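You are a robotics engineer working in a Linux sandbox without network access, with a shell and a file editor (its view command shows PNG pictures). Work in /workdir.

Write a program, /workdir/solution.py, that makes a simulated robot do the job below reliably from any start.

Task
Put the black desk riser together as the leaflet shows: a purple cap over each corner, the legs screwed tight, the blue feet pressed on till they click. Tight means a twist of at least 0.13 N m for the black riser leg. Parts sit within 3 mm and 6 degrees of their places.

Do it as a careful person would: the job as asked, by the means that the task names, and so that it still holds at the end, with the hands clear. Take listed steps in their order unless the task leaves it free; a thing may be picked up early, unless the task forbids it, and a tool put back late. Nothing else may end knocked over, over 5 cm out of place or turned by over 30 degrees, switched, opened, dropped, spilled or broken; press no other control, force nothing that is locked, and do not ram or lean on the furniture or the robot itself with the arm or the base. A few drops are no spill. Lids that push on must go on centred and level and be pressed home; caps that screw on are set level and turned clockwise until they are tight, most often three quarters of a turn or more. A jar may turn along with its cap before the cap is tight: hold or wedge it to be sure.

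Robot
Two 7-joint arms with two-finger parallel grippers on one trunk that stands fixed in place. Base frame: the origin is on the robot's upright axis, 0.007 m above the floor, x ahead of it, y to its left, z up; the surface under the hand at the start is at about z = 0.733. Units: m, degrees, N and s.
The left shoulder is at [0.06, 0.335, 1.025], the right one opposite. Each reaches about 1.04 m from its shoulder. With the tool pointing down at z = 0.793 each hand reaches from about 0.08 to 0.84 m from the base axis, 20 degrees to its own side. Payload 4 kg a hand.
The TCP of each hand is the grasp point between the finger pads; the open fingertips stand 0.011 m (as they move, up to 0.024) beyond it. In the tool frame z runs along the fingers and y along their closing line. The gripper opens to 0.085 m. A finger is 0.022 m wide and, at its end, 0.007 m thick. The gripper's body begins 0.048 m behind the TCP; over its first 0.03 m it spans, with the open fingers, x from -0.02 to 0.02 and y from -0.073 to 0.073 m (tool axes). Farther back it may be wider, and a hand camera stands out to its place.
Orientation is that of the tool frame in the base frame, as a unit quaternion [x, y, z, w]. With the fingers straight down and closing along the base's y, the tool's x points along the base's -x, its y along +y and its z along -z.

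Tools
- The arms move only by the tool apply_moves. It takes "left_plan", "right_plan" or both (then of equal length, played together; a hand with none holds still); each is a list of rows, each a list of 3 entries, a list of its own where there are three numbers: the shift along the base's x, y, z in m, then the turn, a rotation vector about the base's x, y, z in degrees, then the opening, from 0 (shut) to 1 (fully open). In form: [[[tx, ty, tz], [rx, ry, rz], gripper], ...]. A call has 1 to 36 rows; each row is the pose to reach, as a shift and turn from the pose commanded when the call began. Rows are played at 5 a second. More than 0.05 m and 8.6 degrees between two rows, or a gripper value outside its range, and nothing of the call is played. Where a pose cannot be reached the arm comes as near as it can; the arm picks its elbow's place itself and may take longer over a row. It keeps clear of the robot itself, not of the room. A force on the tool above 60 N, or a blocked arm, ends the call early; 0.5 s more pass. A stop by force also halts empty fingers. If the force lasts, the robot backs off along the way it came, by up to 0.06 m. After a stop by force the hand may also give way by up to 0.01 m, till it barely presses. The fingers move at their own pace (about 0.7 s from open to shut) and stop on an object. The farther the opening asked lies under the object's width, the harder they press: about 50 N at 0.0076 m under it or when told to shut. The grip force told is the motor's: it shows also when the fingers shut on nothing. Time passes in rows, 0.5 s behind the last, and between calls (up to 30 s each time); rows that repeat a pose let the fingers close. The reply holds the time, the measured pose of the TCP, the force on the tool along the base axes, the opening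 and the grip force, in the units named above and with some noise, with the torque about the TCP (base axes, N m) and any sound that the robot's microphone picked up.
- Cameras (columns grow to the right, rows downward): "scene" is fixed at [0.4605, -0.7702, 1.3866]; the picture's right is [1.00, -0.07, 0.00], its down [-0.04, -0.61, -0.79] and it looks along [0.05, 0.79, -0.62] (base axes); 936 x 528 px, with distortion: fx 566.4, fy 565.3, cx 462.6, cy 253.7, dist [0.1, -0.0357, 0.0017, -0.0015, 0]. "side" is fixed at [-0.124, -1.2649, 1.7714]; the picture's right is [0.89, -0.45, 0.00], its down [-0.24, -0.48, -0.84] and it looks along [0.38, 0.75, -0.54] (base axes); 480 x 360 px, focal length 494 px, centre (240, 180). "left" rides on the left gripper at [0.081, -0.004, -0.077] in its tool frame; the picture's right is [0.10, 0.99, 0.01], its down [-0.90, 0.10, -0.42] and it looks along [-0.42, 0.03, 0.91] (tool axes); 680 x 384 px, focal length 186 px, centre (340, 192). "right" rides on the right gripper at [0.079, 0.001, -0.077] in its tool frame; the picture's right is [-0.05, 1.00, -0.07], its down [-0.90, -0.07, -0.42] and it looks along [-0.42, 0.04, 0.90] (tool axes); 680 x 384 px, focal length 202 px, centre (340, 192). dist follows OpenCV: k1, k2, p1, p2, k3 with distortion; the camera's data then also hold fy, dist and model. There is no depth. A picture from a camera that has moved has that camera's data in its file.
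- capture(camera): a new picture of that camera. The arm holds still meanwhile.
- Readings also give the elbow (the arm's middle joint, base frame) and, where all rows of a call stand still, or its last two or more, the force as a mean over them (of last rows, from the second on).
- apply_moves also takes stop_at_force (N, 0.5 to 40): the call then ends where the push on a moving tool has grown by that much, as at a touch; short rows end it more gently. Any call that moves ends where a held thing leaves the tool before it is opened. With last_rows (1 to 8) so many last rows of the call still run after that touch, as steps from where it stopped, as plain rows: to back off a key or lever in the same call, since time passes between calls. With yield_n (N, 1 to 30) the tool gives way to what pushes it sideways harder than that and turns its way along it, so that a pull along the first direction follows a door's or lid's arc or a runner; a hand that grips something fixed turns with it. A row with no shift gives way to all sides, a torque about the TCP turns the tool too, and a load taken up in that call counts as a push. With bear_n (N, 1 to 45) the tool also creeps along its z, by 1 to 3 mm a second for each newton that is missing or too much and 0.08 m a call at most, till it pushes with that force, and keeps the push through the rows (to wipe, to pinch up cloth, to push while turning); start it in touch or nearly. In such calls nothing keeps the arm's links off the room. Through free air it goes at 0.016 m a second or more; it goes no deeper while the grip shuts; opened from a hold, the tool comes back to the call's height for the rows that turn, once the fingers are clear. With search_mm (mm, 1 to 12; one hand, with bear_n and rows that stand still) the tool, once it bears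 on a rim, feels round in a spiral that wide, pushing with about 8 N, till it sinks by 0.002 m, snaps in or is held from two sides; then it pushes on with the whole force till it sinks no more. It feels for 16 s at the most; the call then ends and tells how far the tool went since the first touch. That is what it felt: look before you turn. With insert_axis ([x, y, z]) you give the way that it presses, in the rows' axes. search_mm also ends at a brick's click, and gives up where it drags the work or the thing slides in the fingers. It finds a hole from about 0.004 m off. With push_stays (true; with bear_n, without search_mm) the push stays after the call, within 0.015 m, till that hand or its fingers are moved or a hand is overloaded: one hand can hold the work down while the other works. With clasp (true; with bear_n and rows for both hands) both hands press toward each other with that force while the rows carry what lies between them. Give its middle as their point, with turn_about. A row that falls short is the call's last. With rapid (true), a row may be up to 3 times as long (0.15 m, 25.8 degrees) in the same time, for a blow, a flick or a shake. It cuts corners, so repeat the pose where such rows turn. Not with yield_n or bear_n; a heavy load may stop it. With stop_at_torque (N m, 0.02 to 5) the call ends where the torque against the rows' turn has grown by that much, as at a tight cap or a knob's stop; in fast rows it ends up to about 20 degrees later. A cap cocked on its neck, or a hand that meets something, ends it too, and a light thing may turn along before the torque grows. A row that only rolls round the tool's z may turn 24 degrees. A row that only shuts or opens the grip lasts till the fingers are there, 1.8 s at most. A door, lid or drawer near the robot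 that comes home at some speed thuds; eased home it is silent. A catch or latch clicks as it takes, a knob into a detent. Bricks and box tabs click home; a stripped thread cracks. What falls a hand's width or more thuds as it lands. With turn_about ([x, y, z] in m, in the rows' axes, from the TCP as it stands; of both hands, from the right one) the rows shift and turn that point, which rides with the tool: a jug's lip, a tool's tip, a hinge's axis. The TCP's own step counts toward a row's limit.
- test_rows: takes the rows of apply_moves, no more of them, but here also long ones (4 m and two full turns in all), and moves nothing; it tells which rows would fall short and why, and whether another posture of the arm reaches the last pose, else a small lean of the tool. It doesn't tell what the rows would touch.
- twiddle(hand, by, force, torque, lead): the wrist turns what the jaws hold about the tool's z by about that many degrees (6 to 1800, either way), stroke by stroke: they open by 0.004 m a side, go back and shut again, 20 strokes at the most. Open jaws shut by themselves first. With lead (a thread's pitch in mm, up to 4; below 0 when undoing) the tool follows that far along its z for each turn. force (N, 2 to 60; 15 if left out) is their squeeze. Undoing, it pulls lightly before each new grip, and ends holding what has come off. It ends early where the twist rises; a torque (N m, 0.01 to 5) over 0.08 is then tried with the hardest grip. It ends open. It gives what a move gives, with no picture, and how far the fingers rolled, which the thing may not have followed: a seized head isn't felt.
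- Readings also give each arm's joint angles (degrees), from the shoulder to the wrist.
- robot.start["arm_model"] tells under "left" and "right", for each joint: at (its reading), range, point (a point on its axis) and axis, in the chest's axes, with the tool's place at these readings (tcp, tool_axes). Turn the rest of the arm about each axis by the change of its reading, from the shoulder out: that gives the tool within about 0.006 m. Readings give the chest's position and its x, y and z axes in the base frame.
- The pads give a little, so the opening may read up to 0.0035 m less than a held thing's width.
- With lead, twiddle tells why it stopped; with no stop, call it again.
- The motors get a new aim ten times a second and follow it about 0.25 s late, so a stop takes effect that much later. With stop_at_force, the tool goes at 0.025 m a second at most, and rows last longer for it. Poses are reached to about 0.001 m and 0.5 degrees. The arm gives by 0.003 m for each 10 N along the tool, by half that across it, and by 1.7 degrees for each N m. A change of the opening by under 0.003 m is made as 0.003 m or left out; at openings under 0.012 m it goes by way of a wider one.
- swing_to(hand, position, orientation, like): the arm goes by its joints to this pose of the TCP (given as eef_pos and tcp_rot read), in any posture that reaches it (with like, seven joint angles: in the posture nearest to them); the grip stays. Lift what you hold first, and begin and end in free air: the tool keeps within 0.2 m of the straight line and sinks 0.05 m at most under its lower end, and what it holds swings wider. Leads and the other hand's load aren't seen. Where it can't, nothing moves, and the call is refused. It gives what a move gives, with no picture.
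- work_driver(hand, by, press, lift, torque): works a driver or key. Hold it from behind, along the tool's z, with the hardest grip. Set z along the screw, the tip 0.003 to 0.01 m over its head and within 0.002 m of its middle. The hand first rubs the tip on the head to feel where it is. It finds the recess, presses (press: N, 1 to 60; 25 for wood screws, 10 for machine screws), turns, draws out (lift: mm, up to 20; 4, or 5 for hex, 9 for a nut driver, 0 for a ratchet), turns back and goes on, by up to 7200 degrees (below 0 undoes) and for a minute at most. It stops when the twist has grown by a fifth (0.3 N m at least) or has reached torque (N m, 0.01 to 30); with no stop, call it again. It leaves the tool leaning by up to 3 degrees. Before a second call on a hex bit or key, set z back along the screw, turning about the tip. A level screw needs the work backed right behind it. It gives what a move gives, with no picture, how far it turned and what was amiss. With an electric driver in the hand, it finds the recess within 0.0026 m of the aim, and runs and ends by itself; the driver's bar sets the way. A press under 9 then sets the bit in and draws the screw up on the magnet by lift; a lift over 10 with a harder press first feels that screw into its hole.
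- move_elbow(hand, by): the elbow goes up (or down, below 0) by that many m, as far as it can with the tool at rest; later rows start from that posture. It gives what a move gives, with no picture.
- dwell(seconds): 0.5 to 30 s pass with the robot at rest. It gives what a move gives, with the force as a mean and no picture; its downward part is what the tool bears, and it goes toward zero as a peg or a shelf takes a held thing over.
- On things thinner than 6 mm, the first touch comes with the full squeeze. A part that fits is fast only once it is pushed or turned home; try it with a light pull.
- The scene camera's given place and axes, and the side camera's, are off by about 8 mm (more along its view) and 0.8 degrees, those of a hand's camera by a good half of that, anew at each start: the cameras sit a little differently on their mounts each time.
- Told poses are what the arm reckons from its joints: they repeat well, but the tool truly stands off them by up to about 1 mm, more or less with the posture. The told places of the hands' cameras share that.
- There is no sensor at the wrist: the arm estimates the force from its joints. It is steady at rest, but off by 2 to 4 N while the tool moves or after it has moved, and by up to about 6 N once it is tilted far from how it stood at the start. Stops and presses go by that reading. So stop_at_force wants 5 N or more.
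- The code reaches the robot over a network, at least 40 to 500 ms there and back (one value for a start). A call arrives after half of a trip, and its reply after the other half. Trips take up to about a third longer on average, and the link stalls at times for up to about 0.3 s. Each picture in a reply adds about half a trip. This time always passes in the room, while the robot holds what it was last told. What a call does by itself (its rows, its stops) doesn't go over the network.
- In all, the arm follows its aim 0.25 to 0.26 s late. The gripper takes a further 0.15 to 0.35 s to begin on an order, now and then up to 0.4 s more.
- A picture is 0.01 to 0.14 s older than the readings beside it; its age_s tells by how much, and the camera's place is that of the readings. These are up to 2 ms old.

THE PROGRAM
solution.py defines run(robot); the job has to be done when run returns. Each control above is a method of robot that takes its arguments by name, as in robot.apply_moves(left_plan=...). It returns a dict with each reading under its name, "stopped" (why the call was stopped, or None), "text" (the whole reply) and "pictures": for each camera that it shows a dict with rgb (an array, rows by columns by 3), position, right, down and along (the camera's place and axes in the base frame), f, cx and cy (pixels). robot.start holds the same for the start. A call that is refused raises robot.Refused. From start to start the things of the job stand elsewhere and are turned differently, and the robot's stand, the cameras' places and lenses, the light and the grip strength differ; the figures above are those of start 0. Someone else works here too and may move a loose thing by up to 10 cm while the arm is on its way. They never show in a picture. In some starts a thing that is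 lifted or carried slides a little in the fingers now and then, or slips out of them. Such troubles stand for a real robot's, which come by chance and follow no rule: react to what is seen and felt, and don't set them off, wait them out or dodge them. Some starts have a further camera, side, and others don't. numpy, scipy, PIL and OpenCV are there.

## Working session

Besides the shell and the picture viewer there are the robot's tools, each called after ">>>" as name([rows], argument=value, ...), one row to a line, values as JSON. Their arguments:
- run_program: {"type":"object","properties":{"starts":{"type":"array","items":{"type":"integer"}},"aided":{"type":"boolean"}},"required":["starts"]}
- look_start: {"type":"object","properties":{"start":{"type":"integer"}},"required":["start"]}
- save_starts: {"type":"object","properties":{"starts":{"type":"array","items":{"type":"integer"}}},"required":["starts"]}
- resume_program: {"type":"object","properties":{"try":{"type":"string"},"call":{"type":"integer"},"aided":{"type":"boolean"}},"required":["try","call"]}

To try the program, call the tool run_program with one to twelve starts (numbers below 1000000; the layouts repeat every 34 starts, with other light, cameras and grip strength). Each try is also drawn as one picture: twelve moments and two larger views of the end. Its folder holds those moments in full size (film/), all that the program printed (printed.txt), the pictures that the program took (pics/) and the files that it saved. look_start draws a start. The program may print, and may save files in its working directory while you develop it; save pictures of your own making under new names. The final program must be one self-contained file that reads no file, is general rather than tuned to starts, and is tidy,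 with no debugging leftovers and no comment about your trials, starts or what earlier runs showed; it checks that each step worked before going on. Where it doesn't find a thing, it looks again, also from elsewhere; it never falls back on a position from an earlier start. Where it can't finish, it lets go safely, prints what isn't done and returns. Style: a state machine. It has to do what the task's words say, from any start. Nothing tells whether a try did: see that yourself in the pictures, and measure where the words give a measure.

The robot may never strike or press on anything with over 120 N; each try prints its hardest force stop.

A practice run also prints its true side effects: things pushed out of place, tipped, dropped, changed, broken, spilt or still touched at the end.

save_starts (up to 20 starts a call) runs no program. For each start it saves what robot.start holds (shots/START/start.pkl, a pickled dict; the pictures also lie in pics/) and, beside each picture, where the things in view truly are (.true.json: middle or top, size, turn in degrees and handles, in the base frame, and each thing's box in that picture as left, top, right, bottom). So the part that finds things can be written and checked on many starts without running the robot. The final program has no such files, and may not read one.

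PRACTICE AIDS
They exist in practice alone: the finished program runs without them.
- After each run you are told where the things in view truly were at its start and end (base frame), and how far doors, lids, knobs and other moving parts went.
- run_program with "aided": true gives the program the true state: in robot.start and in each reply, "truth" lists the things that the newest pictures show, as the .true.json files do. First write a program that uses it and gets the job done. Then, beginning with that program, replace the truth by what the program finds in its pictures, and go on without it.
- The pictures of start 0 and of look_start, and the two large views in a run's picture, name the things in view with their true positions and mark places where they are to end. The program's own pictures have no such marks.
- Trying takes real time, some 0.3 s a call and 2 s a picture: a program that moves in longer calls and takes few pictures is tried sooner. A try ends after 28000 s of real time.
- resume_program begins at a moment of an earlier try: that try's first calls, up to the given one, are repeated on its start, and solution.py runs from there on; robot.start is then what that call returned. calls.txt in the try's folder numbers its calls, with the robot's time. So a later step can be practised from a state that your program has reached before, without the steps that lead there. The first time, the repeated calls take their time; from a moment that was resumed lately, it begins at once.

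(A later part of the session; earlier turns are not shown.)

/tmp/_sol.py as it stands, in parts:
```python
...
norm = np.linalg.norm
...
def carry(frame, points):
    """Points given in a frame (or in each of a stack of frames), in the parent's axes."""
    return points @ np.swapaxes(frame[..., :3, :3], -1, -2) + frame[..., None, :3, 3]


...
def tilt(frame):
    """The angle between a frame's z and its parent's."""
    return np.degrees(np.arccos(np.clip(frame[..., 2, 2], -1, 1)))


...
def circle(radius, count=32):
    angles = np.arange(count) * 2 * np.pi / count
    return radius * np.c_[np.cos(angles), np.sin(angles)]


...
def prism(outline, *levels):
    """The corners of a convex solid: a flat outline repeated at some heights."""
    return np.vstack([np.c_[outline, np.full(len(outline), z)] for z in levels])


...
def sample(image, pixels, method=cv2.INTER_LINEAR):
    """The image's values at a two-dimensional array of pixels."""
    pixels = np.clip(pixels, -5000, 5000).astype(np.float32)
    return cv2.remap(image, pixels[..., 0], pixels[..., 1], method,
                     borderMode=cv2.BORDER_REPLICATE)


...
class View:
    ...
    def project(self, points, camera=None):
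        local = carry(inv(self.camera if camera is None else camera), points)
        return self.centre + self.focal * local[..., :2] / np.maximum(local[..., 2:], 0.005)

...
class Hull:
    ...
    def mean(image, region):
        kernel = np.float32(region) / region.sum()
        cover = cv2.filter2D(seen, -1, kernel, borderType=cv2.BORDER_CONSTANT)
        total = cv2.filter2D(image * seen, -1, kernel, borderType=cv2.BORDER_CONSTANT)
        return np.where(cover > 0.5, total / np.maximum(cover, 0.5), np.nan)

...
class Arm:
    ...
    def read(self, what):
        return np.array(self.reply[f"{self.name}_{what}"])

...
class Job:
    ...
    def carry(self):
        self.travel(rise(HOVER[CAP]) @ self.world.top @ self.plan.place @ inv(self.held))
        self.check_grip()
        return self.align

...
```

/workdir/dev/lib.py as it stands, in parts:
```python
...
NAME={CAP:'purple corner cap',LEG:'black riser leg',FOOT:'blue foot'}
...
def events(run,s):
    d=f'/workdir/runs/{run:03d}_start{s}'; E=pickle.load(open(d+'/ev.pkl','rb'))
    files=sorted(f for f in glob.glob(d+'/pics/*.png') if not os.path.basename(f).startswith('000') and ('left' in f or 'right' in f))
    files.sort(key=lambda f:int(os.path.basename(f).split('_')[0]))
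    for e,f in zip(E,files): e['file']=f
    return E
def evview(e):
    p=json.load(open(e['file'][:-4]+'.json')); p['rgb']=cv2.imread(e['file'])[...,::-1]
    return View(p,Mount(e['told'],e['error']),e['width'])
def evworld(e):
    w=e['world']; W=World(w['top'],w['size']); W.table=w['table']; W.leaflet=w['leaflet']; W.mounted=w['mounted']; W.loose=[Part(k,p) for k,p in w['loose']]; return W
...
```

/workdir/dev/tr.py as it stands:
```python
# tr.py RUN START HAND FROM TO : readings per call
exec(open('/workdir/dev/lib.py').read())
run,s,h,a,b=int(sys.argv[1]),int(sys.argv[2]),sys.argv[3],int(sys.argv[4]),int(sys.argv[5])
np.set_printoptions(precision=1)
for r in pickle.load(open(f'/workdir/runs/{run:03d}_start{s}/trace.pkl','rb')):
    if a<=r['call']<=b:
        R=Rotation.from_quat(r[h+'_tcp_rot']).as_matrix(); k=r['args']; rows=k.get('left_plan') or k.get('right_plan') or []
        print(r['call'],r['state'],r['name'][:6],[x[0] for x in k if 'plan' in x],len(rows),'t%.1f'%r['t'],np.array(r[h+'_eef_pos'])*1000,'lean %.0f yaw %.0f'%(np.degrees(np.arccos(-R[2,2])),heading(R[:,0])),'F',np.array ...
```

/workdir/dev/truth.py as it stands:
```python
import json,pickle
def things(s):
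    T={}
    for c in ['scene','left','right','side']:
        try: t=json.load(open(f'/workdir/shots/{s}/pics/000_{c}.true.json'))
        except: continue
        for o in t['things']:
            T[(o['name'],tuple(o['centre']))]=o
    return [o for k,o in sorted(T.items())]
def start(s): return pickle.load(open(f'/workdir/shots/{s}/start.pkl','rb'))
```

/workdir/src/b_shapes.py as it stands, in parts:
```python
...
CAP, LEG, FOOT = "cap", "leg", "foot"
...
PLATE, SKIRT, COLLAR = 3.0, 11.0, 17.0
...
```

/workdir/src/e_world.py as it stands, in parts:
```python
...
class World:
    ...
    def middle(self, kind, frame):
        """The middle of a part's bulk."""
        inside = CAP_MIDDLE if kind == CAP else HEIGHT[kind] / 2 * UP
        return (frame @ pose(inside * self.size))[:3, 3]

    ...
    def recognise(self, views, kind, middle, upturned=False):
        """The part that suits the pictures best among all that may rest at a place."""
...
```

```bash
cd /workdir; cut -c1-200 runs/030_start12/dev.txt | head -150; cat dev/lib.py
```

```text
find_top  call 0 t 0 real 0
      elbow
      elbow
      elbow
      elbow
      elbow
    stock leg [ 849.4 -224.5  737.4] q0.98 tilt 0
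    stock leg [ 805.3 -137.1  737.7] q0.96 tilt 0
    stock leg [ 746.6 -117.   737.6] q0.85 tilt 0
    stock leg [ 757.1 -207.   736.9] q0.76 tilt 0
    stock cap [571.5 478.8 752.9] q0.92 tilt 3
    stock cap [463.9 507.3 742.1] q0.91 tilt 30
    stock cap [662.1 351.1 750.9] q0.88 tilt 1
    stock cap [442.3 375.7 750.1] q0.87 tilt 0
    stock foot [733.8 529.8 729.9] q0.97 tilt 0
    stock foot [ 698.1 -276.2  738.1] q0.93 tilt 0
    stock foot [778.9 421.3 729.9] q0.92 tilt 0
    stock foot [ 583.  -292.5  729.6] q0.90 tilt 0
choose  call 58 t 106 real 103
inspect cap call 58 t 106 real 103
    recognise q0.87 [442.5 374.9 750.2] tilt 0 err [-0.9  0.4  0.1] tilt 0/0 yaw -0
   FLIP plan 15.370725991944248 8.537736462515939e-07
approach cap call 63 t 125 real 119
      elbow
    refine 1 q0.89 [ 0.2  0.6 -0.1] err [-0.7  1.1 -0.2] tilt 2/0 yaw -1
    refine 3 q0.87 [ 0.1 -0.   0.1] err [-0.9  0.4  0.1] tilt 0/0 yaw -0
pick_up cap call 72 t 143 real 132
    width 52.0 of 26.6 85.9 [-17.8  33.4 -11.1 114.4  10.6  33.2 103. ]
carry cap call 74 t 147 real 137
      elbow
align cap call 79 t 158 real 151
    held q0.78 [-1.1 -0.1  0.9] [-0.   0.5 -0.2] err [-1.1  0.  -0.5] tilt 1/0 yaw -0
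set_down cap call 83 t 163 real 157
inspect cap call 87 t 170 real 165
    recognise q0.86 [708.4 157.1 752.8] tilt 1 err [-0.5  0.1  0.6] tilt 1/0 yaw -0
   FLIP plan 10.658447927092357 114.00000000000001
approach cap call 92 t 178 real 174
      elbow
    refine 1 q0.53 [ 3.6 -2.  -4.1] err [ 3.4 -1.8 -2.9] tilt 7/0 yaw -1
pick_up cap call 102 t 205 real 195
    width 52.0 of 26.6 84.5 [  58.7   77.1    2.6   44.5   67.4   62.7 -113.9]
carry cap call 104 t 209 real 201
      elbow
      elbow
align cap call 109 t 222 real 220
    held q0.85 [-0.  -0.   0.4] [ 0.1 -0.  -0. ] err [ 0.5 -0.5  0. ] tilt 114/115 yaw -0
set_down cap call 113 t 227 real 227
search cap call 117 t 234 real 235
    stock leg [ 805.3 -137.1  737.5] q0.95 tilt 0
    stock leg [ 746.6 -117.   737.5] q0.95 tilt 0
    stock leg [ 849.1 -224.4  737.4] q0.92 tilt 0
    stock leg [ 757.  -206.7  737.7] q0.90 tilt 0
    stock cap [463.8 507.1 741. ] q0.94 tilt 30
    stock cap [662.1 350.7 750. ] q0.90 tilt 0
    stock cap [571.4 478.6 752.3] q0.89 tilt 4
    stock cap [654.   76.4 768.7] q0.75 tilt 24
    stock foot [ 582.5 -291.7  729.6] q0.98 tilt 0
    stock foot [ 698.  -275.9  738.1] q0.98 tilt 0
    stock foot [778.9 421.4 729.2] q0.97 tilt 0
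    stock foot [733.9 529.7 729.5] q0.96 tilt 0
choose cap call 139 t 276 real 273
inspect cap call 139 t 276 real 273
    recognise q0.91 [463.7 506.9 741.7] tilt 30 err [-1.1  0.7  0.4] tilt 30/30 yaw 0
    plan 2.8 left corner 2 pitch 20 pick [ 388.7  -28.4   17.5 -109.1] place [501.2 -34.   33.9  86.4]
approach cap call 144 t 292 real 283
    refine 1 q0.94 [ 0.1  0.2 -0.9] err [-1.   0.9 -0.6] tilt 30/30 yaw 0
    refine 3 q0.91 [ 0.  -0.1 -0.1] err [-1.1  0.6  0.3] tilt 30/30 yaw 0
pick_up cap call 151 t 306 real 292
    width 27.2 of 26.6 87.1 [-41.3  33.5 -14.2 116.8  -1.7  21.7  84.5]
carry cap call 153 t 309 real 295
align cap call 157 t 319 real 306
    held q0.46 [-0.2  1.1  0.7] [-0.1 -0.1  0.4] err [0.1 0.4 0.4] tilt 0/0 yaw -1
    top moved [ 0.1 -1.3  0.1] 0.1
insert cap call 161 t 324 real 311
    gap 0.6 off [0.3 0.3] F [-2.1 -1.2  3.1]
release cap call 162 t 327 real 315
verify cap call 165 t 331 real 318
    top moved [-0.1  1.3  0.1] -0.0
    refine 1 q0.94 [0.1 0.2 0.7] err [-0.6  1.8 -0.6] tilt 2/0 yaw 0
    seat err [-0.6  1.6 -1.1] tilt 0/0 yaw -1
choose cap call 169 t 338 real 323
inspect cap call 169 t 338 real 323
    recognise q0.91 [571.4 478.6 752.2] tilt 4 err [-0.5  0.3  0.8] tilt 4/4 yaw 0
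    plan -0.2 left corner 1 pitch 10 pick [485.6 -13.4  29.8 -28.6] place [677.1 -10.7  66.1 -83. ]
approach cap call 173 t 346 real 328
    refine 1 q0.93 [-0.2  0.1 -0.9] err [-0.6  0.4 -0.2] tilt 4/4 yaw 0
    refine 3 q0.91 [ 0.   0.  -0.1] err [-0.5  0.3  0.7] tilt 4/4 yaw 0
pick_up cap call 177 t 354 real 334
    width 27.5 of 26.6 87.9 [-26.9  39.7  -9.6  97.8  -1.3  33.5  18.5]
carry cap call 179 t 357 real 337
      elbow
align cap call 182 t 364 real 344
    held q0.85 [-0.6  0.1  0.1] [-0.1  0.8  0.1] err [-0.1  1.2  0.5] tilt 1/1 yaw -1
    top moved [-0.2 -0.3  0.1] 0.1
insert cap call 186 t 369 real 350
    gap 1.5 off [-0.   0.6] F [-1.9 -0.9  1.7]
release cap call 187 t 372 real 353
verify cap call 190 t 376 real 357
    top moved [-0.1  0.3 -0. ] 0.0
    refine 1 q0.95 [-0.  -0.1  1.2] err [-0.   1.4 -0.1] tilt 2/0 yaw -0
    seat err [ 0.   1.4 -1.1] tilt 0/0 yaw -0
choose cap call 193 t 381 real 361
inspect cap call 193 t 381 real 361
    recognise q0.92 [662.  350.6 750.3] tilt 0 err [-0.3  1.   0.3] tilt 0/0 yaw -0
   FLIP plan 15.364352701985014 0.0
approach cap call 197 t 387 real 366
    refine 1 q0.92 [-0.6  0.  -0. ] err [-1.   1.   0.1] tilt 2/0 yaw -0
    refine 3 q0.89 [-0.1  0.   0.2] err [-0.4  1.   0.4] tilt 1/0 yaw -0
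pick_up cap call 203 t 398 real 372
    width 52.0 of 26.6 84.4 [ 2.6 49.7  7.5 76.  -7.2 53.8 -8.6]
carry cap call 205 t 402 real 376
align cap call 208 t 408 real 384
    held q0.80 [ 0.1 -1.   0.6] [ 0.2 -0.4 -0.4] err [ 0.1  0.8 -0. ] tilt 1/1 yaw 0
set_down cap call 212 t 413 real 391
inspect cap call 216 t 420 real 402
    recognise q0.17 [694.8 154.  750.1] tilt 4 err [ 12.4  39.2 -77.4] tilt 4/14 yaw 114
lose_part cap call 221 t 427 real 412
search cap call 221 t 427 real 412
      ! apply_moves ['heard: thud, thud']
    stock leg [ 848.9 -224.   737.9] q0.96 tilt 0
    stock leg [ 805.  -136.8  737.8] q0.94 tilt 0
    stock leg [ 746.4 -116.9  737.6] q0.94 tilt 0
    stock leg [ 756.8 -206.4  738.1] q0.89 tilt 0
    stock cap [654.   76.5 769.4] q0.75 tilt 24
    stock foot [ 582.7 -290.7  730.5] q0.98 tilt 0
    stock foot [ 697.9 -275.   738.9] q0.97 tilt 0
    stock foot [734.  530.  729.2] q0.86 tilt 0
    stock foot [779.1 421.5 729. ] q0.79 tilt 0
choose cap call 242 t 467 real 461
inspect cap call 242 t 467 real 461
    recognise q0.75 [654.9  74.8 764.5] tilt 15 err [-2.7 -1.5  8.6] tilt 15/156 yaw -92
    recognise q0.83 [655.6  74.9 763.6] tilt 153 err [0.1 0.2 1. ] tilt 153/156 yaw 1
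shove cap call 246 t 480 real 474
inspect cap call 255 t 525 real 516
    recognise q0.13 [689.8  85.  759.4] tilt 6 err [31.9 10.   5.3] tilt 6/156 yaw -156
    recognise q0.13 [690.8  73.  761.2] tilt 175 err [33.5 -0.7  1.8] tilt 175/156 yaw -80
lose_part cap call 259 t 530 real 521
search cap call 259 t 530 real 521
    stock leg [ 849.3 -224.5  737.4] q0.97 tilt 0
    stock leg [ 805.4 -137.1  737.5] q0.97 tilt 0
    stock leg [ 746.4 -117.   737.6] q0.94 tilt 0
    stock leg [ 757.1 -207.   737.5] q0.90 tilt 0
    stock cap [654.3  82.  764.3] q0.81 tilt 19
    stock foot [778.9 421.3 729.2] q0.99 tilt 0
    stock foot [ 582.5 -291.8  729.6] q0.97 tilt 0
    stock foot [ 697.9 -276.1  738. ] q0.96 tilt 0
    stock foot [733.6 529.5 730.1] q0.96 tilt 0
choose cap call 279 t 568 real 548
inspect cap call 279 t 568 real 548
    recognise q0.73 [643.7  80.2 767.3] tilt 28 err [-5.1 -3.6 13.1] tilt 28/156 yaw 3
import glob,sys,pickle,time,os
sys.path.insert(0,'/workdir/dev')
from truth import things,start
_src=''.join(open(f).read() for f in sorted(glob.glob('/workdir/src/*.py')))
open('/tmp/_sol.py','w').write(_src)
exec(compile(_src,'/tmp/_sol.py','exec'))
np.set_printoptions(precision=4,suppress=True,linewidth=200)
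def tile(ims,n):
    ims=list(ims)
    while len(ims)%n: ims.append(np.zeros_like(ims[0]))
    return np.vstack([np.hstack(ims[i:i+n]) for i in range(0,len(ims),n)])
def bgr(v,g=.7): return np.ascontiguousarray((255*(v.rgb[...,::-1]/255)**g).astype(np.uint8))
def load(run,s):
    L=pickle.load(open(f'/workdir/runs/{run:03d}_start{s}/log.pkl','rb')); M={}; V=[]
    for e in L:
        m=M.setdefault(e['hand'],Mount(e['told'])); v=View(e['picture'],m,e['width']); v.tag=e['tag']; v.hand=e['hand']; V.append(v)
    return V,M
def calib(V):
    top,size,_,sh=max((fit_top([v],spot_top(v),MM,[10,8,5,3,2,2]) for v in V[:2]),key=lambda r:r[3])
    for reaches in([12,10,8,5],[3,2,1.5,1.5]):
        top,size,errs,sh=fit_top(V,top,size,reaches)
        for m,e in errs: m.error=e
    return top,size,sh
S12=[3,5,9,12,16,19,26,27,28,29,31,32]
def survey12(s):
    V,M=load(12,s); top,size,err=pickle.load(open('/workdir/dev/calib12.pkl','rb'))[s]
    for h in M: M[h].error=err[h]
    return [v for v in V if v.tag!='home'],top,size
NAME={CAP:'purple corner cap',LEG:'black riser leg',FOOT:'blue foot'}
def cmp(W,p,TH):
    c=(p.pose@pose(np.array((4.8,4.8,3) if p.kind==CAP else (0,0,HEIGHT[p.kind]/2))*W.size))[:3,3]
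    o=min((o for o in TH if o['name']==NAME[p.kind]),key=lambda o:norm(c-o['centre'])); e=(c-o['centre'])*1000
    if norm(e)>20: return 'X q%.2f'%p.quality
    return 'q%.2f e%.1f t%d/%s'%(p.quality,norm(e),round(tilt(p.pose)),o.get('tilt'))+(' y%d'%round(wrap(heading(p.pose[:3,0])-o['yaw'])) if p.kind==CAP else '')
def overlay(v,shape,frame,box=240,z=None,covers=None):
    pts,n=v.outline(shape,frame,v.camera,v.blind if covers is None else v.blind|v.paint(covers,2)); al=v.project(carry(frame,np.vstack(list(itertools.chain(*shape)))))
    al=np.clip(al,0,[680,384]); c=(al.min(0)+al.max(0))/2; z=z or box/(1.5*max((al.max(0)-al.min(0)).max(),8))
    A=np.array([[z,0,box/2-z*c[0]],[0,z,box/2-z*c[1]]]); im=cv2.warpAffine(bgr(v),A,(box,box),flags=cv2.INTER_CUBIC)
    if len(pts):
        for a in v.project(carry(frame,pts))*z+A[:,2]: cv2.circle(im,tuple(a.round().astype(int).tolist()),1 if z>2 else 0,(0,255,0),-1)
    return im
import json
def events(run,s):
    d=f'/workdir/runs/{run:03d}_start{s}'; E=pickle.load(open(d+'/ev.pkl','rb'))
    files=sorted(f for f in glob.glob(d+'/pics/*.png') if not os.path.basename(f).startswith('000') and ('left' in f or 'right' in f))
    files.sort(key=lambda f:int(os.path.basename(f).split('_')[0]))
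    for e,f in zip(E,files): e['file']=f
    return E
def evview(e):
    p=json.load(open(e['file'][:-4]+'.json')); p['rgb']=cv2.imread(e['file'])[...,::-1]
    return View(p,Mount(e['told'],e['error']),e['width'])
def evworld(e):
    w=e['world']; W=World(w['top'],w['size']); W.table=w['table']; W.leaflet=w['leaflet']; W.mounted=w['mounted']; W.loose=[Part(k,p) for k,p in w['loose']]; return W
class FakeRobot:
    def __init__(s,n): s.start=start(n)
def arms_for(n): r=FakeRobot(n%34); return [Arm(r,h) for h in('left','right')]
```

```bash
cd /workdir; python3 dev/tr.py 30 12 left 206 224 | cut -c1-220; grep -n '' runs/030_start12/calls.txt | sed -n 210,226p | cut -c1-200; python3 dev/v.py 30 12 209 218 220 221 ; cat dev/v.py
```

```text
206 carry apply_ ['l'] 7 t404.1 [671.3 256.5 806.2] lean 0 yaw -33 F [-0.3 -1.3  0.8] w 52.0 g 84 
207 carry apply_ ['l'] 6 t406.3 [699.2 175.8 806. ] lean 0 yaw -78 F [-1.2 -1.1  0. ] w 52.0 g 84 
208 carry apply_ ['l'] 2 t407.6 [699.5 176.8 805.8] lean 0 yaw -78 F [-1.3 -1.1  0.5] w 52.0 g 84 
210 align apply_ ['l'] 4 t410.1 [699.1 176.5 791.1] lean 0 yaw -78 F [-0.5 -2.   1.6] w 52.0 g 83 
211 align apply_ ['l'] 2 t411.4 [698.5 177.4 791.6] lean 1 yaw -78 F [-0.9 -1.9  1.5] w 52.0 g 83 
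212 align apply_ ['l'] 2 t412.8 [698.5 177.5 791.6] lean 1 yaw -78 F [-0.9 -2.1  1.2] w 52.0 g 84 
213 set_down apply_ ['l'] 8 t415.6 [699.4 176.3 772. ] lean 1 yaw -79 F [-0.7 -1.7  1.4] w 52.0 g 83 stopped in row 8 (left hand): the force on the tool changed by as much
214 set_down apply_ ['l'] 1 t416.8 [698.4 176.5 772.2] lean 1 yaw -78 F [-0.9 -1.4  1.5] w 52.0 g 84 
215 set_down apply_ ['l'] 1 t418.4 [698.7 177.2 772.1] lean 1 yaw -78 F [-1.  -1.3  0.6] w 66.5 g 0 
216 set_down apply_ ['l'] 2 t419.9 [698.9 177.  807.6] lean 1 yaw -78 F [-1.1 -0.2  1.5] w 66.5 g 0 
217 inspect apply_ ['l'] 8 t422.5 [697.3 210.9 837.4] lean 11 yaw -33 F [-1.1 -1.  -0.1] w 70.5 g 0 
218 inspect apply_ ['l'] 5 t424.4 [697.1 222.6 836.8] lean 15 yaw -16 F [-1.1 -1.8  0.9] w 70.5 g 0 
220 inspect apply_ ['l'] 6 t427.2 [664.8 106.8 837.2] lean 15 yaw -15 F [-0.9 -1.5  1.2] w 70.5 g 0 
222 search apply_ ['l'] 12 t432.3 [541.2 353.9 970.6] lean 21 yaw 4 F [-1.4 -1.3  0.7] w 85.3 g 0 
223 search apply_ ['l'] 3 t434.5 [526.4 383.7 970.8] lean 22 yaw 6 F [ 0.4 -3.5  1.4] w 85.3 g 0 
210:210 410.1 s apply_moves
211:211 411.4 s apply_moves
212:212 412.8 s apply_moves
213:213 415.6 s apply_moves
214:214 416.8 s apply_moves
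215:215 418.4 s apply_moves
216:216 419.9 s apply_moves
217:217 422.5 s apply_moves
218:218 424.4 s apply_moves
219:219 424.8 s capture
220:220 427.2 s apply_moves
221:221 427.6 s capture
222:222 432.3 s apply_moves
223:223 434.5 s apply_moves
224:224 434.9 s capture
225:225 437.8 s apply_moves
226:226 438.2 s capture
exec(open('/workdir/dev/lib.py').read())
run,s=int(sys.argv[1]),int(sys.argv[2]); E=events(run,s); ims=[]
for c in sys.argv[3:]:
    e=min(E,key=lambda e:abs(e['call']-int(c))); v=evview(e); im=bgr(v); cv2.putText(im,'%d %s %s'%(e['call'],e['state'],e['hand']),(5,16),0,.55,(0,0,255)); 
    if e['held'] is not None:
        W=evworld(e); pts,_=v.outline(W.shapes[e['part'][0]],v.tool@e['held'],v.camera,v.blind)
        for a in v.project(carry(v.tool@e['held'],pts)): cv2.circle(im,tuple(a.round().astype(int).tolist()),0,(0,255,0),-1)
    ims.append(im)
cv2.imwrite('/tmp/a.png',tile(ims,2))
```

View /tmp/a.png

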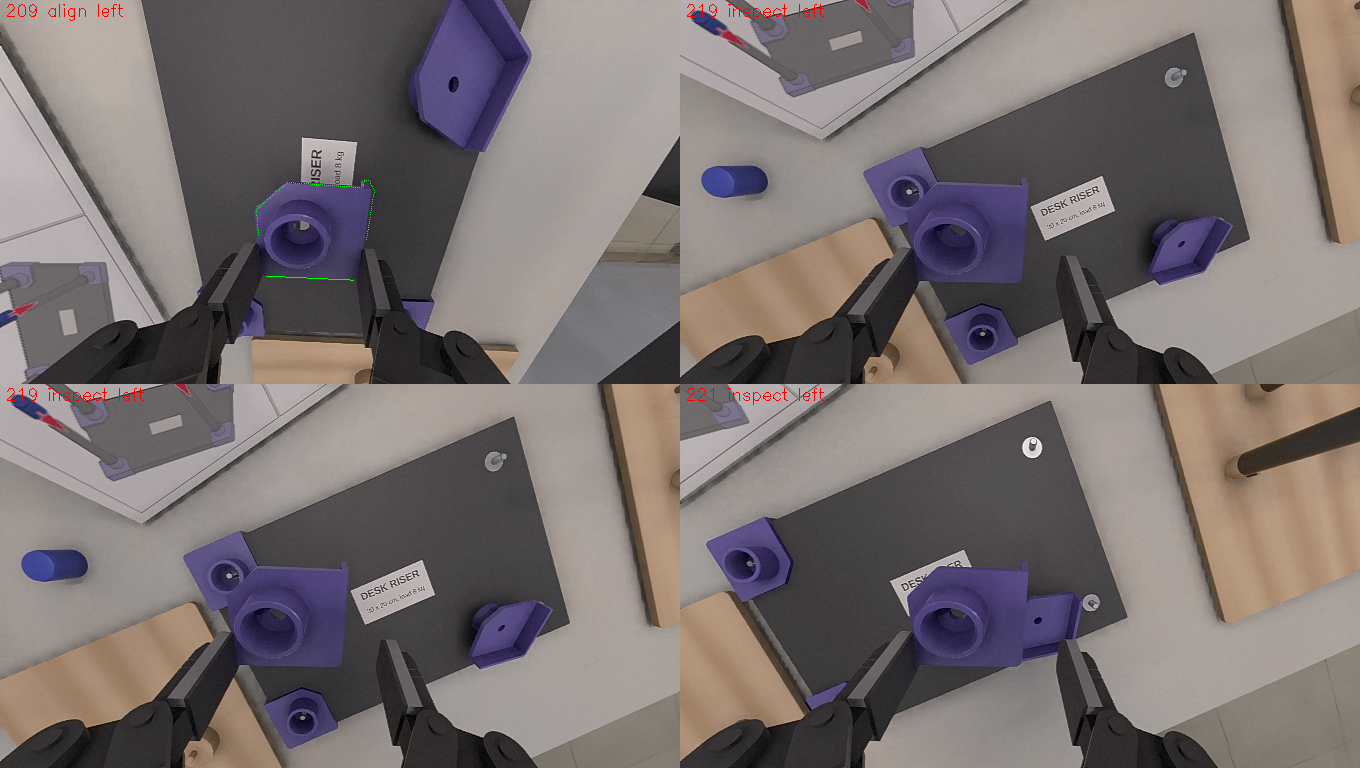

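```bash
cd /workdir; cat dev/hooks.py | head -120; ls runs | grep -E '^02[6-9]|^03'; python3 - <<'E'
exec(open('/workdir/dev/lib.py').read())
E=events(30,12); print(E[60].keys()); print(E[60].get('truth',[None])[:2])
E
```

```text
# ======================= development hooks (not part of the final program)
import pickle, time, traceback
_LOG = open('dev.txt', 'w'); _TR = []; _EV = []; _S = dict(truth=None, n=0, job=None, state='', calls=0)
_NAME = {CAP: 'purple corner cap', LEG: 'black riser leg', FOOT: 'blue foot'}
np.set_printoptions(precision=1, suppress=True, linewidth=200)
def L(*a): print(*a, file=_LOG, flush=True)
class _Robot:
    def __init__(s, r): s._r = r; s.start = r.start; s.Refused = r.Refused
    def __getattr__(s, n):
        f = getattr(s._r, n)
        def g(**k):
            r = f(**k); _S['calls'] += 1
            if r.get('truth'): _S['truth'] = r['truth']
            if 't' in r: _S['t'] = r['t']
            if 'left_elbow' in r: _TR.append(dict(call=_S['calls'], name=n, state=_S['state'], args=k, **{a: b for a, b in r.items() if a not in ('pictures', 'truth', 'text')}))
            x = [l[:330] for l in r['text'].split('\n') if l and not l.startswith(('t:', 'left_', 'right_', 'chest', 'left joints allow', 'right joints allow', 'stops so far')) and 'changed by as much' not in l]
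            if n == 'move_elbow': L('      elbow')
            elif x and n != 'capture': L('      !', n, x)
            return r
        return g
def _err(W, kind, frame):
    if not _S['truth']: return ''
    c = (frame @ pose(np.array((4.8, 4.8, 3) if kind == CAP else (0, 0, HEIGHT[kind] / 2)) * W.size))[:3, 3]
    O = [o for o in _S['truth'] if o['name'] == _NAME[kind]]
    if not O: return 'no truth'
    o = min(O, key=lambda o: norm(c - o['centre']))
    return 'err %s tilt %.0f/%s' % ((c - o['centre']) * 1000, tilt(frame), o.get('tilt')) + (' yaw %.0f' % wrap(heading(frame[:3, 0]) - o['yaw']) if kind == CAP else '')
def _wrap(cls, name, after):
    f = getattr(cls, name)
    def g(self, *a, **k):
        r = f(self, *a, **k); after(self, r, *a, **k); return r
    g.__name__ = name; setattr(cls, name, g)
def _look(a, v):
    v.call = _S['calls']; j = _S['job']; W = j.world
    _EV.append(dict(call=v.call, hand=a.name, width=float(v.width), told=a.mount.told, error=a.mount.error, state=_S['state'], held=j.held,
                    part=j.part and (j.part.kind, j.part.pose), truth=_S['truth'],
                    world=W and dict(top=W.top, size=W.size, table=W.table, leaflet=W.leaflet, mounted=[list(m) for m in W.mounted], loose=[(p.kind, p.pose) for p in W.loose])))
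_wrap(Arm, 'look', _look)
_wrap(Job, 'take_stock', lambda j, r, v: [L('    stock', p.kind, p.pose[:3, 3] * 1000, 'q%.2f tilt %.0f' % (p.quality, tilt(p.pose))) for p in j.world.loose])
_wrap(World, 'recognise', lambda W, p, *a, **k: _S['state'] not in ('find_top', 'search') and L('    recognise q%.2f' % p.quality, p.pose[:3, 3] * 1000, 'tilt %.0f' % tilt(p.pose), _err(W, p.kind, p.pose)))
_wrap(World, 'refine', lambda W, p, v, kind, g, rough=True: rough or _S['state'] not in ('approach', 'verify') or L('    refine', len(v), 'q%.2f' % p.quality, (p.pose - g)[:3, 3] * 1000, _err(W, p.kind, p.pose)))
_wrap(World, 'hollowness', lambda W, r, *a: r is not None and L('    hollow %.2f' % r))
_wrap(World, 'fit_held', lambda W, r, v, kind, e: L('    held q%.2f' % r[1], (r[0] - e)[:3, 3] * 1000, turn_between(e, r[0]), _err(W, kind, v.tool @ r[0])))
def _plan(P, p, part, *a):
    if p: L('    plan %.1f' % p.cost, p.arm.name, 'corner', p.corner, 'pitch %.0f' % (180 - tilt(p.pick)), 'pick', np.array(p.arm.posture(part.pose @ p.pick)) * [1000, 1, 1, 1], 'place', np.array(p.arm.posture(P.world.top @ p.place @ p.pick)) * [1000, 1, 1, 1])
_wrap(Planner, 'plan', _plan)
_tt = Job.track_top
def _track(j, *a, **k):
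    old = j.world.top; r = _tt(j, *a, **k); new = j.world.top
    L('    top moved', (new - old)[:3, 3] * 1000, '%.1f' % turn_between(old, new)[2]); return r
Job.track_top = _track
def _state(name):
    f = getattr(Job, name)
    def g(j):
        _S['state'] = name; t = time.process_time()
        name == 'screw' or L('%s %s call %d t %.0f real %.0f' % (name, j.part.kind if j.part else '', _S['calls'], _S.get('t', 0), time.time() - _S['t0']))
        try: r = f(j)
        except Exception as e:
            L('   TROUBLE', repr(e)); raise
        if name in ('insert', 'set_down') and j.held is not None: L('    gap %.1f' % (j.gap() * 1000), 'off', ((j.arm.pose @ j.held) - j.world.top @ j.plan.place)[:2, 3] * 1000, 'F', j.arm.read('ft_force'))
        if name == 'pick_up': L('    width %.1f of %.1f' % (j.arm.read('width') * 1000, j.planner.width(j.part.kind) * 1000), j.arm.read('grip_force'), j.arm.read('joint angles'))
        if name == 'verify': L('    seat', _err(j.world, j.part.kind, j.world.seat(j.plan.corner, j.part.kind)))
        return r
    g.__name__ = name; setattr(Job, name, g)
_wrap(Job, 'push_until_click', lambda j, r: L('    pushed', j.arm.clicked, 'F', j.arm.read('ft_force'), 'lag %.1f' % ((j.arm.pose - j.arm.aim)[2, 3] * 1000), j.held is not None and 'gap %.1f' % (j.gap() * 1000)))
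_names = [n for n, f in vars(Job).items() if callable(f)]
for _n in _names[_names.index('find_top'):]: _state(_n)
def run(robot):
    _S['t0'] = time.time(); j = _S['job'] = Job(_Robot(robot))
    try: j.run()
    except Exception: L(traceback.format_exc()); print(traceback.format_exc()[-600:])
    finally: pickle.dump(_EV, open('ev.pkl', 'wb')); pickle.dump(_TR, open('trace.pkl', 'wb'))
026_start2
027_start2052
027_start2056
027_start2059
027_start2060
027_start2061
027_start2062
027_start2063
027_start2064
027_start2065
027_start2069
027_start2070
027_start2073
029_start2063
029_start27
029_start35
030_start12
030_start27
030_start29
030_start8
dict_keys(['call', 'hand', 'width', 'told', 'error', 'state', 'held', 'part', 'truth', 'world', 'file'])
[{'name': 'black riser top', 'centre': [0.699, 0.154, 0.741], 'size': [0.291, 0.194, 0.022], 'yaw': -78.0, 'tilt': 0, 'foot_top_z': [0.73, 0.752]}, {'name': 'purple corner cap', 'centre': [0.601, 0.258, 0.745], 'size': [0.052, 0.052, 0.027], 'yaw': 103.0, 'tilt': 0, 'foot_top_z': [0.731, 0.758]}]
```

```bash
cd /workdir; cat > dev/uptest.py <<'E'
exec(open('/workdir/dev/lib.py').read())
from multiprocessing import Pool
cv2.setNumThreads(1)
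def cases(run,s):
    E=events(run,s); out=[]; i=0
    while i<len(E)-1:
        e=E[i]
        if e['state']=='inspect' and e['part'][0]==CAP and E[i+1]['state']=='inspect' and 'file' in E[i+1]: out.append((run,s,e,E[i+1])); i+=2
        else: i+=1
    return out
def spread(W,views,frame):
    rings = np.array([prism(circle(radius), PLATE) for radius in (6, 9, 12, 15)]) * W.size
    shades = [sample(view.brightness, view.project(carry(frame, rings))) for view in views]
    return np.mean([np.ptp(np.percentile(shade, [15, 85])) for shade in shades])
def one(c):
    run,s,a,b=c; W=evworld(a); V=[evview(a),evview(b)]; m=W.middle(CAP,a['part'][1])
    t=time.time(); p=W.recognise(V,CAP,m); t1=time.time()-t; u=W.recognise(V,CAP,W.middle(CAP,p.pose),True); t2=time.time()-t-t1
    tt=None
    if b['truth']:
        o=min((o for o in b['truth'] if o['name']==NAME[CAP]),key=lambda o:norm(W.middle(CAP,p.pose)-o['centre'])); tt=(o['tilt'],round(1000*norm(m-o['centre'])))
    return '%d %d call %d true %s | up q%.2f t%.0f s%.2f | down q%.2f t%.0f s%.2f | %.0fs %.0fs'%(run,s,a['call'],tt,p.quality,tilt(p.pose),spread(W,V,p.pose),u.quality,tilt(u.pose),spread(W,V,u.pose),t1,t2)
if __name__=='__main__':
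    C=sum([cases(30,s) for s in (29,8,27,12)],[])+cases(27,2069)[:8]
    print(len(C))
    with Pool(2) as P:
        for r in P.imap(one,C): print(r,flush=True)
E
OMP_NUM_THREADS=1 OPENBLAS_NUM_THREADS=1 timeout 570 python3 dev/uptest.py
```

```text
115
30 29 call 62 true (0, 3) | up q0.94 t1 s0.78 | down q0.76 t176 s0.81 | 0s 2s
30 29 call 85 true (0, 4) | up q0.84 t2 s0.74 | down q0.70 t168 s0.70 | 0s 2s
30 29 call 141 true (0, 3) | up q0.87 t1 s0.80 | down q0.70 t177 s0.69 | 0s 2s
30 29 call 171 true (156, 6) | up q0.76 t25 s0.15 | down q0.86 t155 s0.11 | 2s 0s
30 29 call 182 true (156, 17) | up q0.77 t21 s0.13 | down q0.88 t156 s0.10 | 2s 0s
30 29 call 193 true (156, 4) | up q0.71 t25 s0.15 | down q0.87 t155 s0.10 | 2s 0s
30 29 call 204 true (156, 7) | up q0.71 t24 s0.15 | down q0.85 t155 s0.09 | 2s 0s
30 29 call 213 true (152, 32) | up q0.32 t8 s0.14 | down q0.91 t152 s0.06 | 0s 0s
30 29 call 226 true (156, 26) | up q0.78 t23 s0.34 | down q0.89 t156 s0.08 | 2s 0s
30 29 call 248 true (0, 3) | up q0.86 t0 s0.77 | down q0.77 t178 s0.78 | 0s 2s
30 29 call 275 true (21, 4) | up q0.89 t21 s0.80 | down q0.73 t171 s0.73 | 0s 2s
30 29 call 326 true (156, 7) | up q0.76 t24 s0.12 | down q0.81 t152 s0.10 | 2s 0s
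30 29 call 342 true (156, 10) | up q0.80 t25 s0.11 | down q0.89 t155 s0.08 | 2s 0s
30 29 call 356 true (156, 13) | up q0.71 t17 s0.09 | down q0.81 t155 s0.05 | 2s 0s
30 29 call 370 true (156, 6) | up q0.82 t25 s0.12 | down q0.82 t154 s0.06 | 2s 2s
30 29 call 384 true (156, 17) | up q0.71 t24 s0.15 | down q0.83 t155 s0.05 | 2s 0s
30 29 call 399 true (156, 10) | up q0.79 t25 s0.13 | down q0.87 t155 s0.08 | 2s 0s
30 29 call 414 true (152, 9) | up q0.70 t15 s0.10 | down q0.87 t152 s0.07 | 2s 0s
30 29 call 427 true (156, 30) | up q0.78 t21 s0.11 | down q0.88 t155 s0.07 | 2s 0s
30 29 call 435 true (156, 3) | up q0.72 t24 s0.11 | down q0.78 t154 s0.09 | 2s 2s
30 29 call 450 true (156, 2) | up q0.80 t19 s0.09 | down q0.93 t156 s0.08 | 2s 0s
30 29 call 465 true (156, 3) | up q0.77 t24 s0.13 | down q0.87 t155 s0.08 | 2s 0s
30 29 call 474 true (143, 6) | up q0.71 t18 s0.16 | down q0.90 t142 s0.06 | 2s 0s
30 29 call 488 true (143, 13) | up q0.78 t11 s0.04 | down q0.87 t142 s0.04 | 2s 2s
30 29 call 499 true (156, 10) | up q0.79 t24 s0.10 | down q0.87 t155 s0.05 | 2s 0s
30 29 call 513 true (180, 7) | up q0.78 t2 s0.20 | down q0.86 t179 s0.07 | 2s 0s
30 29 call 522 true (156, 3) | up q0.80 t24 s0.12 | down q0.86 t155 s0.06 | 2s 0s
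30 29 call 530 true (180, 3) | up q0.80 t5 s0.08 | down q0.83 t179 s0.07 | 0s 2s
30 29 call 538 true (156, 2) | up q0.79 t24 s0.11 | down q0.85 t155 s0.07 | 2s 0s
30 29 call 546 true (180, 3) | up q0.83 t3 s0.09 | down q0.82 t179 s0.07 | 2s 0s
30 8 call 61 true (0, 4) | up q0.85 t1 s0.93 | down q0.80 t179 s0.88 | 0s 2s
30 8 call 119 true (2, 2) | up q0.91 t3 s0.83 | down q0.79 t177 s0.86 | 0s 2s
30 8 call 145 true (156, 5) | up q0.83 t24 s0.20 | down q0.92 t155 s0.13 | 2s 0s
30 8 call 154 true (143, 9) | up q0.74 t36 s0.15 | down q0.87 t143 s0.06 | 2s 0s
30 8 call 166 true (143, 9) | up q0.69 t21 s0.22 | down q0.91 t143 s0.08 | 2s 2s
30 8 call 177 true (143, 9) | up q0.73 t37 s0.34 | down q0.91 t143 s0.07 | 2s 0s
30 8 call 201 true (22, 2) | up q0.89 t22 s0.81 | down q0.71 t165 s0.72 | 0s 2s
30 8 call 232 true (0, 2) | up q0.81 t1 s0.87 | down q0.81 t178 s0.85 | 0s 0s
30 8 call 259 true (0, 3) | up q0.78 t1 s0.77 | down q0.70 t180 s0.75 | 2s 2s
30 8 call 314 true (180, 11) | up q0.74 t6 s0.18 | down q0.77 t178 s0.10 | 2s 2s
30 8 call 365 true (180, 9) | up q0.79 t2 s0.07 | down q0.75 t175 s0.05 | 2s 2s
30 8 call 381 true (143, 6) | up q0.72 t38 s0.31 | down q0.89 t143 s0.05 | 2s 2s
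30 8 call 392 true (143, 5) | up q0.73 t30 s0.07 | down q0.85 t143 s0.06 | 2s 0s
30 8 call 407 true (143, 12) | up q0.71 t38 s0.14 | down q0.72 t144 s0.07 | 2s 2s
30 8 call 422 true (143, 6) | up q0.75 t27 s0.10 | down q0.86 t142 s0.08 | 2s 0s
30 8 call 436 true (156, 37) | up q0.24 t10 s1.40 | down q0.25 t165 s0.72 | 0s 0s
30 8 call 461 true (180, 6) | up q0.79 t2 s0.07 | down q0.71 t172 s0.15 | 2s 2s
30 8 call 477 true (156, 11) | up q0.86 t22 s0.11 | down q0.93 t155 s0.10 | 0s 0s
30 8 call 488 true (156, 39) | up q0.26 t18 s0.62 | down q0.86 t153 s0.07 | 0s 2s
30 8 call 512 true (180, 4) | up q0.76 t7 s0.09 | down q0.89 t179 s0.08 | 2s 0s
30 8 call 524 true (180, 3) | up q0.74 t8 s0.21 | down q0.88 t179 s0.07 | 2s 0s
30 8 call 573 true (156, 8) | up q0.77 t16 s0.10 | down q0.84 t152 s0.07 | 2s 0s
30 8 call 585 true (156, 7) | up q0.87 t21 s0.11 | down q0.91 t155 s0.10 | 0s 0s
30 8 call 596 true (156, 38) | up q0.25 t8 s0.63 | down q0.86 t153 s0.08 | 0s 2s
30 8 call 626 true (156, 8) | up q0.81 t23 s0.09 | down q0.88 t152 s0.07 | 2s 0s
30 8 call 669 true (156, 6) | up q0.75 t17 s0.08 | down q0.79 t149 s0.05 | 2s 2s
30 8 call 683 true (152, 33) | up q0.69 t24 s0.14 | down q0.84 t150 s0.07 | 2s 0s
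30 8 call 692 true (152, 5) | up q0.74 t28 s0.50 | down q0.74 t149 s0.08 | 2s 2s
30 8 call 712 true (156, 5) | up q0.85 t22 s0.12 | down q0.91 t155 s0.11 | 0s 0s
30 8 call 725 true (156, 28) | up q0.26 t1 s1.30 | down q0.86 t153 s0.08 | 0s 2s
30 8 call 729 true (152, 12) | up q0.75 t27 s0.36 | down q0.86 t152 s0.07 | 2s 0s
30 8 call 745 true (152, 11) | up q0.77 t27 s0.36 | down q0.86 t152 s0.07 | 2s 0s
30 8 call 763 true (152, 12) | up q0.77 t28 s0.12 | down q0.80 t149 s0.07 | 2s 0s
30 8 call 772 true (152, 39) | up q0.70 t22 s0.17 | down q0.87 t152 s0.12 | 2s 0s
30 8 call 783 true (156, 50) | up q0.27 t9 s1.22 | down q0.34 t167 s1.19 | 0s 0s
30 27 call 63 true (15, 3) | up q0.86 t15 s0.72 | down q0.69 t180 s0.53 | 0s 2s
30 27 call 117 true (180, 8) | up q0.82 t4 s0.06 | down q0.90 t179 s0.06 | 0s 0s
30 27 call 167 true (11, 1) | up q0.88 t11 s0.87 | down q0.71 t170 s0.61 | 0s 2s
30 27 call 195 true (0, 3) | up q0.78 t1 s0.80 | down q0.78 t179 s0.81 | 2s 2s
30 27 call 218 true (10, 3) | up q0.84 t10 s0.85 | down q0.81 t167 s0.74 | 0s 0s
30 27 call 248 true (180, 5) | up q0.75 t8 s0.04 | down q0.89 t179 s0.04 | 2s 2s
30 27 call 303 true (0, 2) | up q0.89 t1 s0.72 | down q0.83 t179 s0.75 | 0s 0s
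30 27 call 379 true (0, 3) | up q0.94 t2 s0.74 | down q0.77 t175 s0.77 | 0s 2s
30 12 call 61 true (0, 3) | up q0.87 t0 s0.87 | down q0.80 t177 s0.81 | 0s 2s
30 12 call 90 true (0, 3) | up q0.86 t1 s0.73 | down q0.64 t157 s0.82 | 0s 2s
30 12 call 142 true (30, 3) | up q0.91 t30 s0.69 | down q0.74 t149 s0.18 | 0s 2s
30 12 call 171 true (4, 2) | up q0.91 t4 s0.81 | down q0.72 t161 s0.68 | 0s 2s
30 12 call 195 true (0, 3) | up q0.92 t0 s0.72 | down q0.72 t176 s0.79 | 0s 2s
30 12 call 219 true (14, 92) | up q0.17 t4 s0.40 | down q0.15 t172 s0.74 | 0s 0s
30 12 call 244 true (156, 10) | up q0.75 t15 s0.08 | down q0.83 t153 s0.05 | 2s 0s
30 12 call 257 true (156, 35) | up q0.13 t6 s0.19 | down q0.13 t175 s0.16 | 0s 0s
30 12 call 281 true (156, 6) | up q0.73 t28 s0.41 | down q0.84 t152 s0.05 | 2s 0s
30 12 call 307 true (156, 26) | up q0.55 t32 s0.13 | down q0.67 t153 s0.05 | 2s 2s
30 12 call 316 true (156, 40) | up q0.20 t2 s0.29 | down q0.79 t154 s0.04 | 0s 2s
30 12 call 327 true (156, 22) | up q0.69 t20 s0.06 | down q0.78 t155 s0.03 | 2s 2s
30 12 call 338 true (156, 8) | up q0.71 t17 s0.08 | down q0.79 t155 s0.05 | 2s 2s
30 12 call 347 true (156, 3) | up q0.75 t18 s0.09 | down q0.78 t155 s0.06 | 2s 2s
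30 12 call 356 true (156, 35) | up q0.16 t14 s1.13 | down q0.17 t177 s0.17 | 0s 0s
30 12 call 381 true (156, 3) | up q0.80 t20 s0.23 | down q0.79 t155 s0.06 | 2s 2s
30 12 call 395 true (152, 23) | up q0.83 t28 s0.11 | down q0.83 t152 s0.05 | 2s 0s
30 12 call 404 true (152, 40) | up q0.29 t1 s0.32 | down q0.82 t152 s0.04 | 0s 2s
30 12 call 413 true (152, 5) | up q0.76 t29 s0.12 | down q0.83 t152 s0.05 | 2s 0s
30 12 call 424 true (152, 39) | up q0.72 t20 s0.07 | down q0.87 t152 s0.05 | 2s 0s
30 12 call 435 true (156, 39) | up q0.22 t6 s0.60 | down q0.82 t152 s0.04 | 0s 2s
30 12 call 460 true (156, 5) | up q0.81 t21 s0.08 | down q0.86 t152 s0.06 | 0s 0s
30 12 call 475 true (156, 6) | up q0.73 t17 s0.07 | down q0.79 t152 s0.05 | 2s 2s
30 12 call 484 true (156, 6) | up q0.73 t14 s0.04 | down q0.84 t155 s0.04 | 3s 0s
30 12 call 495 true (156, 39) | up q0.21 t13 s1.09 | down q0.90 t155 s0.04 | 0s 2s
30 12 call 520 true (156, 4) | up q0.75 t13 s0.18 | down q0.83 t155 s0.07 | 2s 0s
30 12 call 535 true (156, 29) | up q0.13 t10 s0.31 | down q0.84 t155 s0.03 | 0s 2s
30 12 call 544 true (152, 27) | up q0.08 t11 s0.43 | down q0.09 t168 s0.43 | 0s 0s
30 12 call 569 true (152, 6) | up q0.77 t19 s0.23 | down q0.84 t152 s0.09 | 2s 0s
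30 12 call 585 true (152, 8) | up q0.74 t28 s0.11 | down q0.80 t152 s0.07 | 2s 2s
30 12 call 595 true (156, 28) | up q0.71 t17 s0.06 | down q0.81 t155 s0.04 | 2s 0s
30 12 call 606 true (156, 7) | up q0.73 t15 s0.04 | down q0.85 t155 s0.04 | 2s 0s
30 12 call 615 true (156, 4) | up q0.74 t25 s0.10 | down q0.83 t155 s0.04 | 2s 0s
30 12 call 624 true (152, 30) | up q0.34 t2 s0.41 | down q0.81 t152 s0.04 | 0s 0s
27 2069 call 60 true None | up q0.95 t0 s0.77 | down q0.72 t165 s0.70 | 0s 2s
27 2069 call 87 true None | up q0.87 t1 s0.69 | down q0.71 t165 s0.64 | 0s 2s
27 2069 call 118 true None | up q0.83 t0 s0.78 | down q0.78 t178 s0.74 | 0s 2s
27 2069 call 149 true None | up q0.86 t29 s0.85 | down q0.72 t166 s0.80 | 0s 2s
27 2069 call 189 true None | up q0.91 t28 s0.89 | down q0.73 t151 s0.24 | 0s 2s
27 2069 call 216 true None | up q0.81 t0 s0.78 | down q0.70 t166 s0.74 | 0s 2s
27 2069 call 264 true None | up q0.77 t2 s0.06 | down q0.88 t177 s0.05 | 2s 0s
27 2069 call 291 true None | up q0.74 t3 s0.10 | down q0.82 t175 s0.07 | 2s 0s
```

```bash
cd /workdir; cat dev/ed.py; cat dev/plantest.py | head -40; ls dev; cp -r src /tmp/src_030
```

```text
def edit(p, *pairs):
    p='/workdir/src/'+p+'.py'; s=open(p).read()
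    for a,b in pairs:
        if isinstance(a,tuple):
            assert s.count(a[0])==1,(p,a,s.count(a[0])); i=s.index(a[0]); s=s[:i]+b+s[s.index(a[1],i):]
        else:
            assert s.count(a)==1,(p,a,s.count(a)); s=s.replace(a,b)
    open(p,'w').write(s)
exec(open('/workdir/dev/lib.py').read())
import copy
np.set_printoptions(precision=0)
D=pickle.load(open('/workdir/dev/worlds12.pkl','rb')); mode=sys.argv[1]; N=int(sys.argv[2]); rng=np.random.default_rng(1)
kind={'lie':FOOT,'up':FOOT,'own':FOOT,'stand':FOOT,'leg':LEG,'cap':CAP,'capside':CAP,'capok':CAP}[mode]; res=[]; t0=time.time(); np_=0
if os.environ.get('NOEND'): Planner.end_grasp=lambda *a: pose()
for s in S12:
  out=[]
  for n in range(N):
    W=evworld(copy.deepcopy(D[s])); arms=arms_for(s); P=Planner(W,arms)
    mine=[p for p in W.loose if p.kind==kind]; rng.shuffle(mine); k=rng.integers(0,4); order=rng.permutation(4)
    if mode=='own':
        mine.sort(key=lambda p:lies(p.pose)); k=3
        if not lies(mine[-1].pose): continue
    W.mounted=[list(ORDER[:ORDER.index(kind)])+([kind] if c in order[:k] else []) for c in range(4)]
    W.loose=[p for p in W.loose if ORDER.index(p.kind)>ORDER.index(kind)]+mine[k:]; p=mine[-1]
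    while mode!='own':
        a=rng.uniform(); c=p.pose[:3,3]*a+(1-a)*W.seat(order[3],kind)[:3,3]+rng.normal(0,.05,3); c[2]=W.table
        if os.environ.get('NEAR'): c[:2]=W.seat(order[3],kind)[:2,3]+rng.uniform(.026,.075)*circle(1,36)[rng.integers(36)]
        if (np.abs((inv(W.top)@pose(c))[:2,3])<np.array(TOP_HALF)*W.size).all(): c[2]=W.top[2,3]
        f=pose(c,(0,0,rng.uniform(0,360)))
        if mode=='up': f=f@rise(24*W.size)@FLIP
        elif mode=='stand': pass
        elif mode=='cap': f=f@rise(17*W.size)@FLIP
        elif mode=='capok': f=f@rise(11*W.size)
        elif mode=='capside': f=f@rise(31.6*W.size)@pose(turn=(0,90,0))
        else: f=f@pose((0,0,RADIUS[kind]*W.size),(0,-90,0))@rise(-HEIGHT[kind]/2*W.size)
        pts=carry(f,W.part_points(kind)); ob=W.obstacles(p.pose); ob=ob[ob[:,2]>c[2]+.002]
        if c[0]>.3 and (inv(W.leaflet@pose(turn=(30,0,0)))@pose(c))[1,3]<-.015 and norm(pts[:,None]-ob[None],axis=2).min()>(.002 if os.environ.get('NEAR') else .008): p.pose=f; break
    o=''; ok=False; first=p.pose.copy()
    for step in range(7):
        if p.kind!=CAP and lies(p.pose): p.pose=p.pose@spin(heading(p.pose[2,:2]))
        pl=P.plan(p,list(order[k:]),arms[0]); np_+=1
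        if pl is None and len(p.shoves)<3:
            try:
                t1=time.time(); a,st,way=P.shove(p); p.shoves.append(way); p.pose=pose(SHOVE*way)@p.pose; o+='S%s%d(%.0fs)>'%(a.name[0],round(180-tilt(st)),time.time()-t1); continue
            except Trouble: pass
        if pl is None: o+='NONE'+(str(first[:2,3]*1000)+'%.0f'%heading(first[:3,2]) if step==0 else ''); break
        o+='%s%d/%.0f'%(pl.arm.name[0],round(180-tilt(pl.pick)),pl.cost)
        if pl.corner is not None: ok=True; break
base.py
build.sh
calib12.pkl
cam.py
d20.py
drop.py
ed.py
extra.py
extra0.py
extra_drop.py
extra_flip.py
extra_probe.py
extra_shove.py
fit0.py
heldtest.py
hooks.py
hooks_survey.py
legtest.py
lib.py
plantest.py
rectest.py
show.sh
stocktest.py
tr.py
truth.py
twist.py
uptest.py
v.py
worlds.pkl
worlds12.pkl
```

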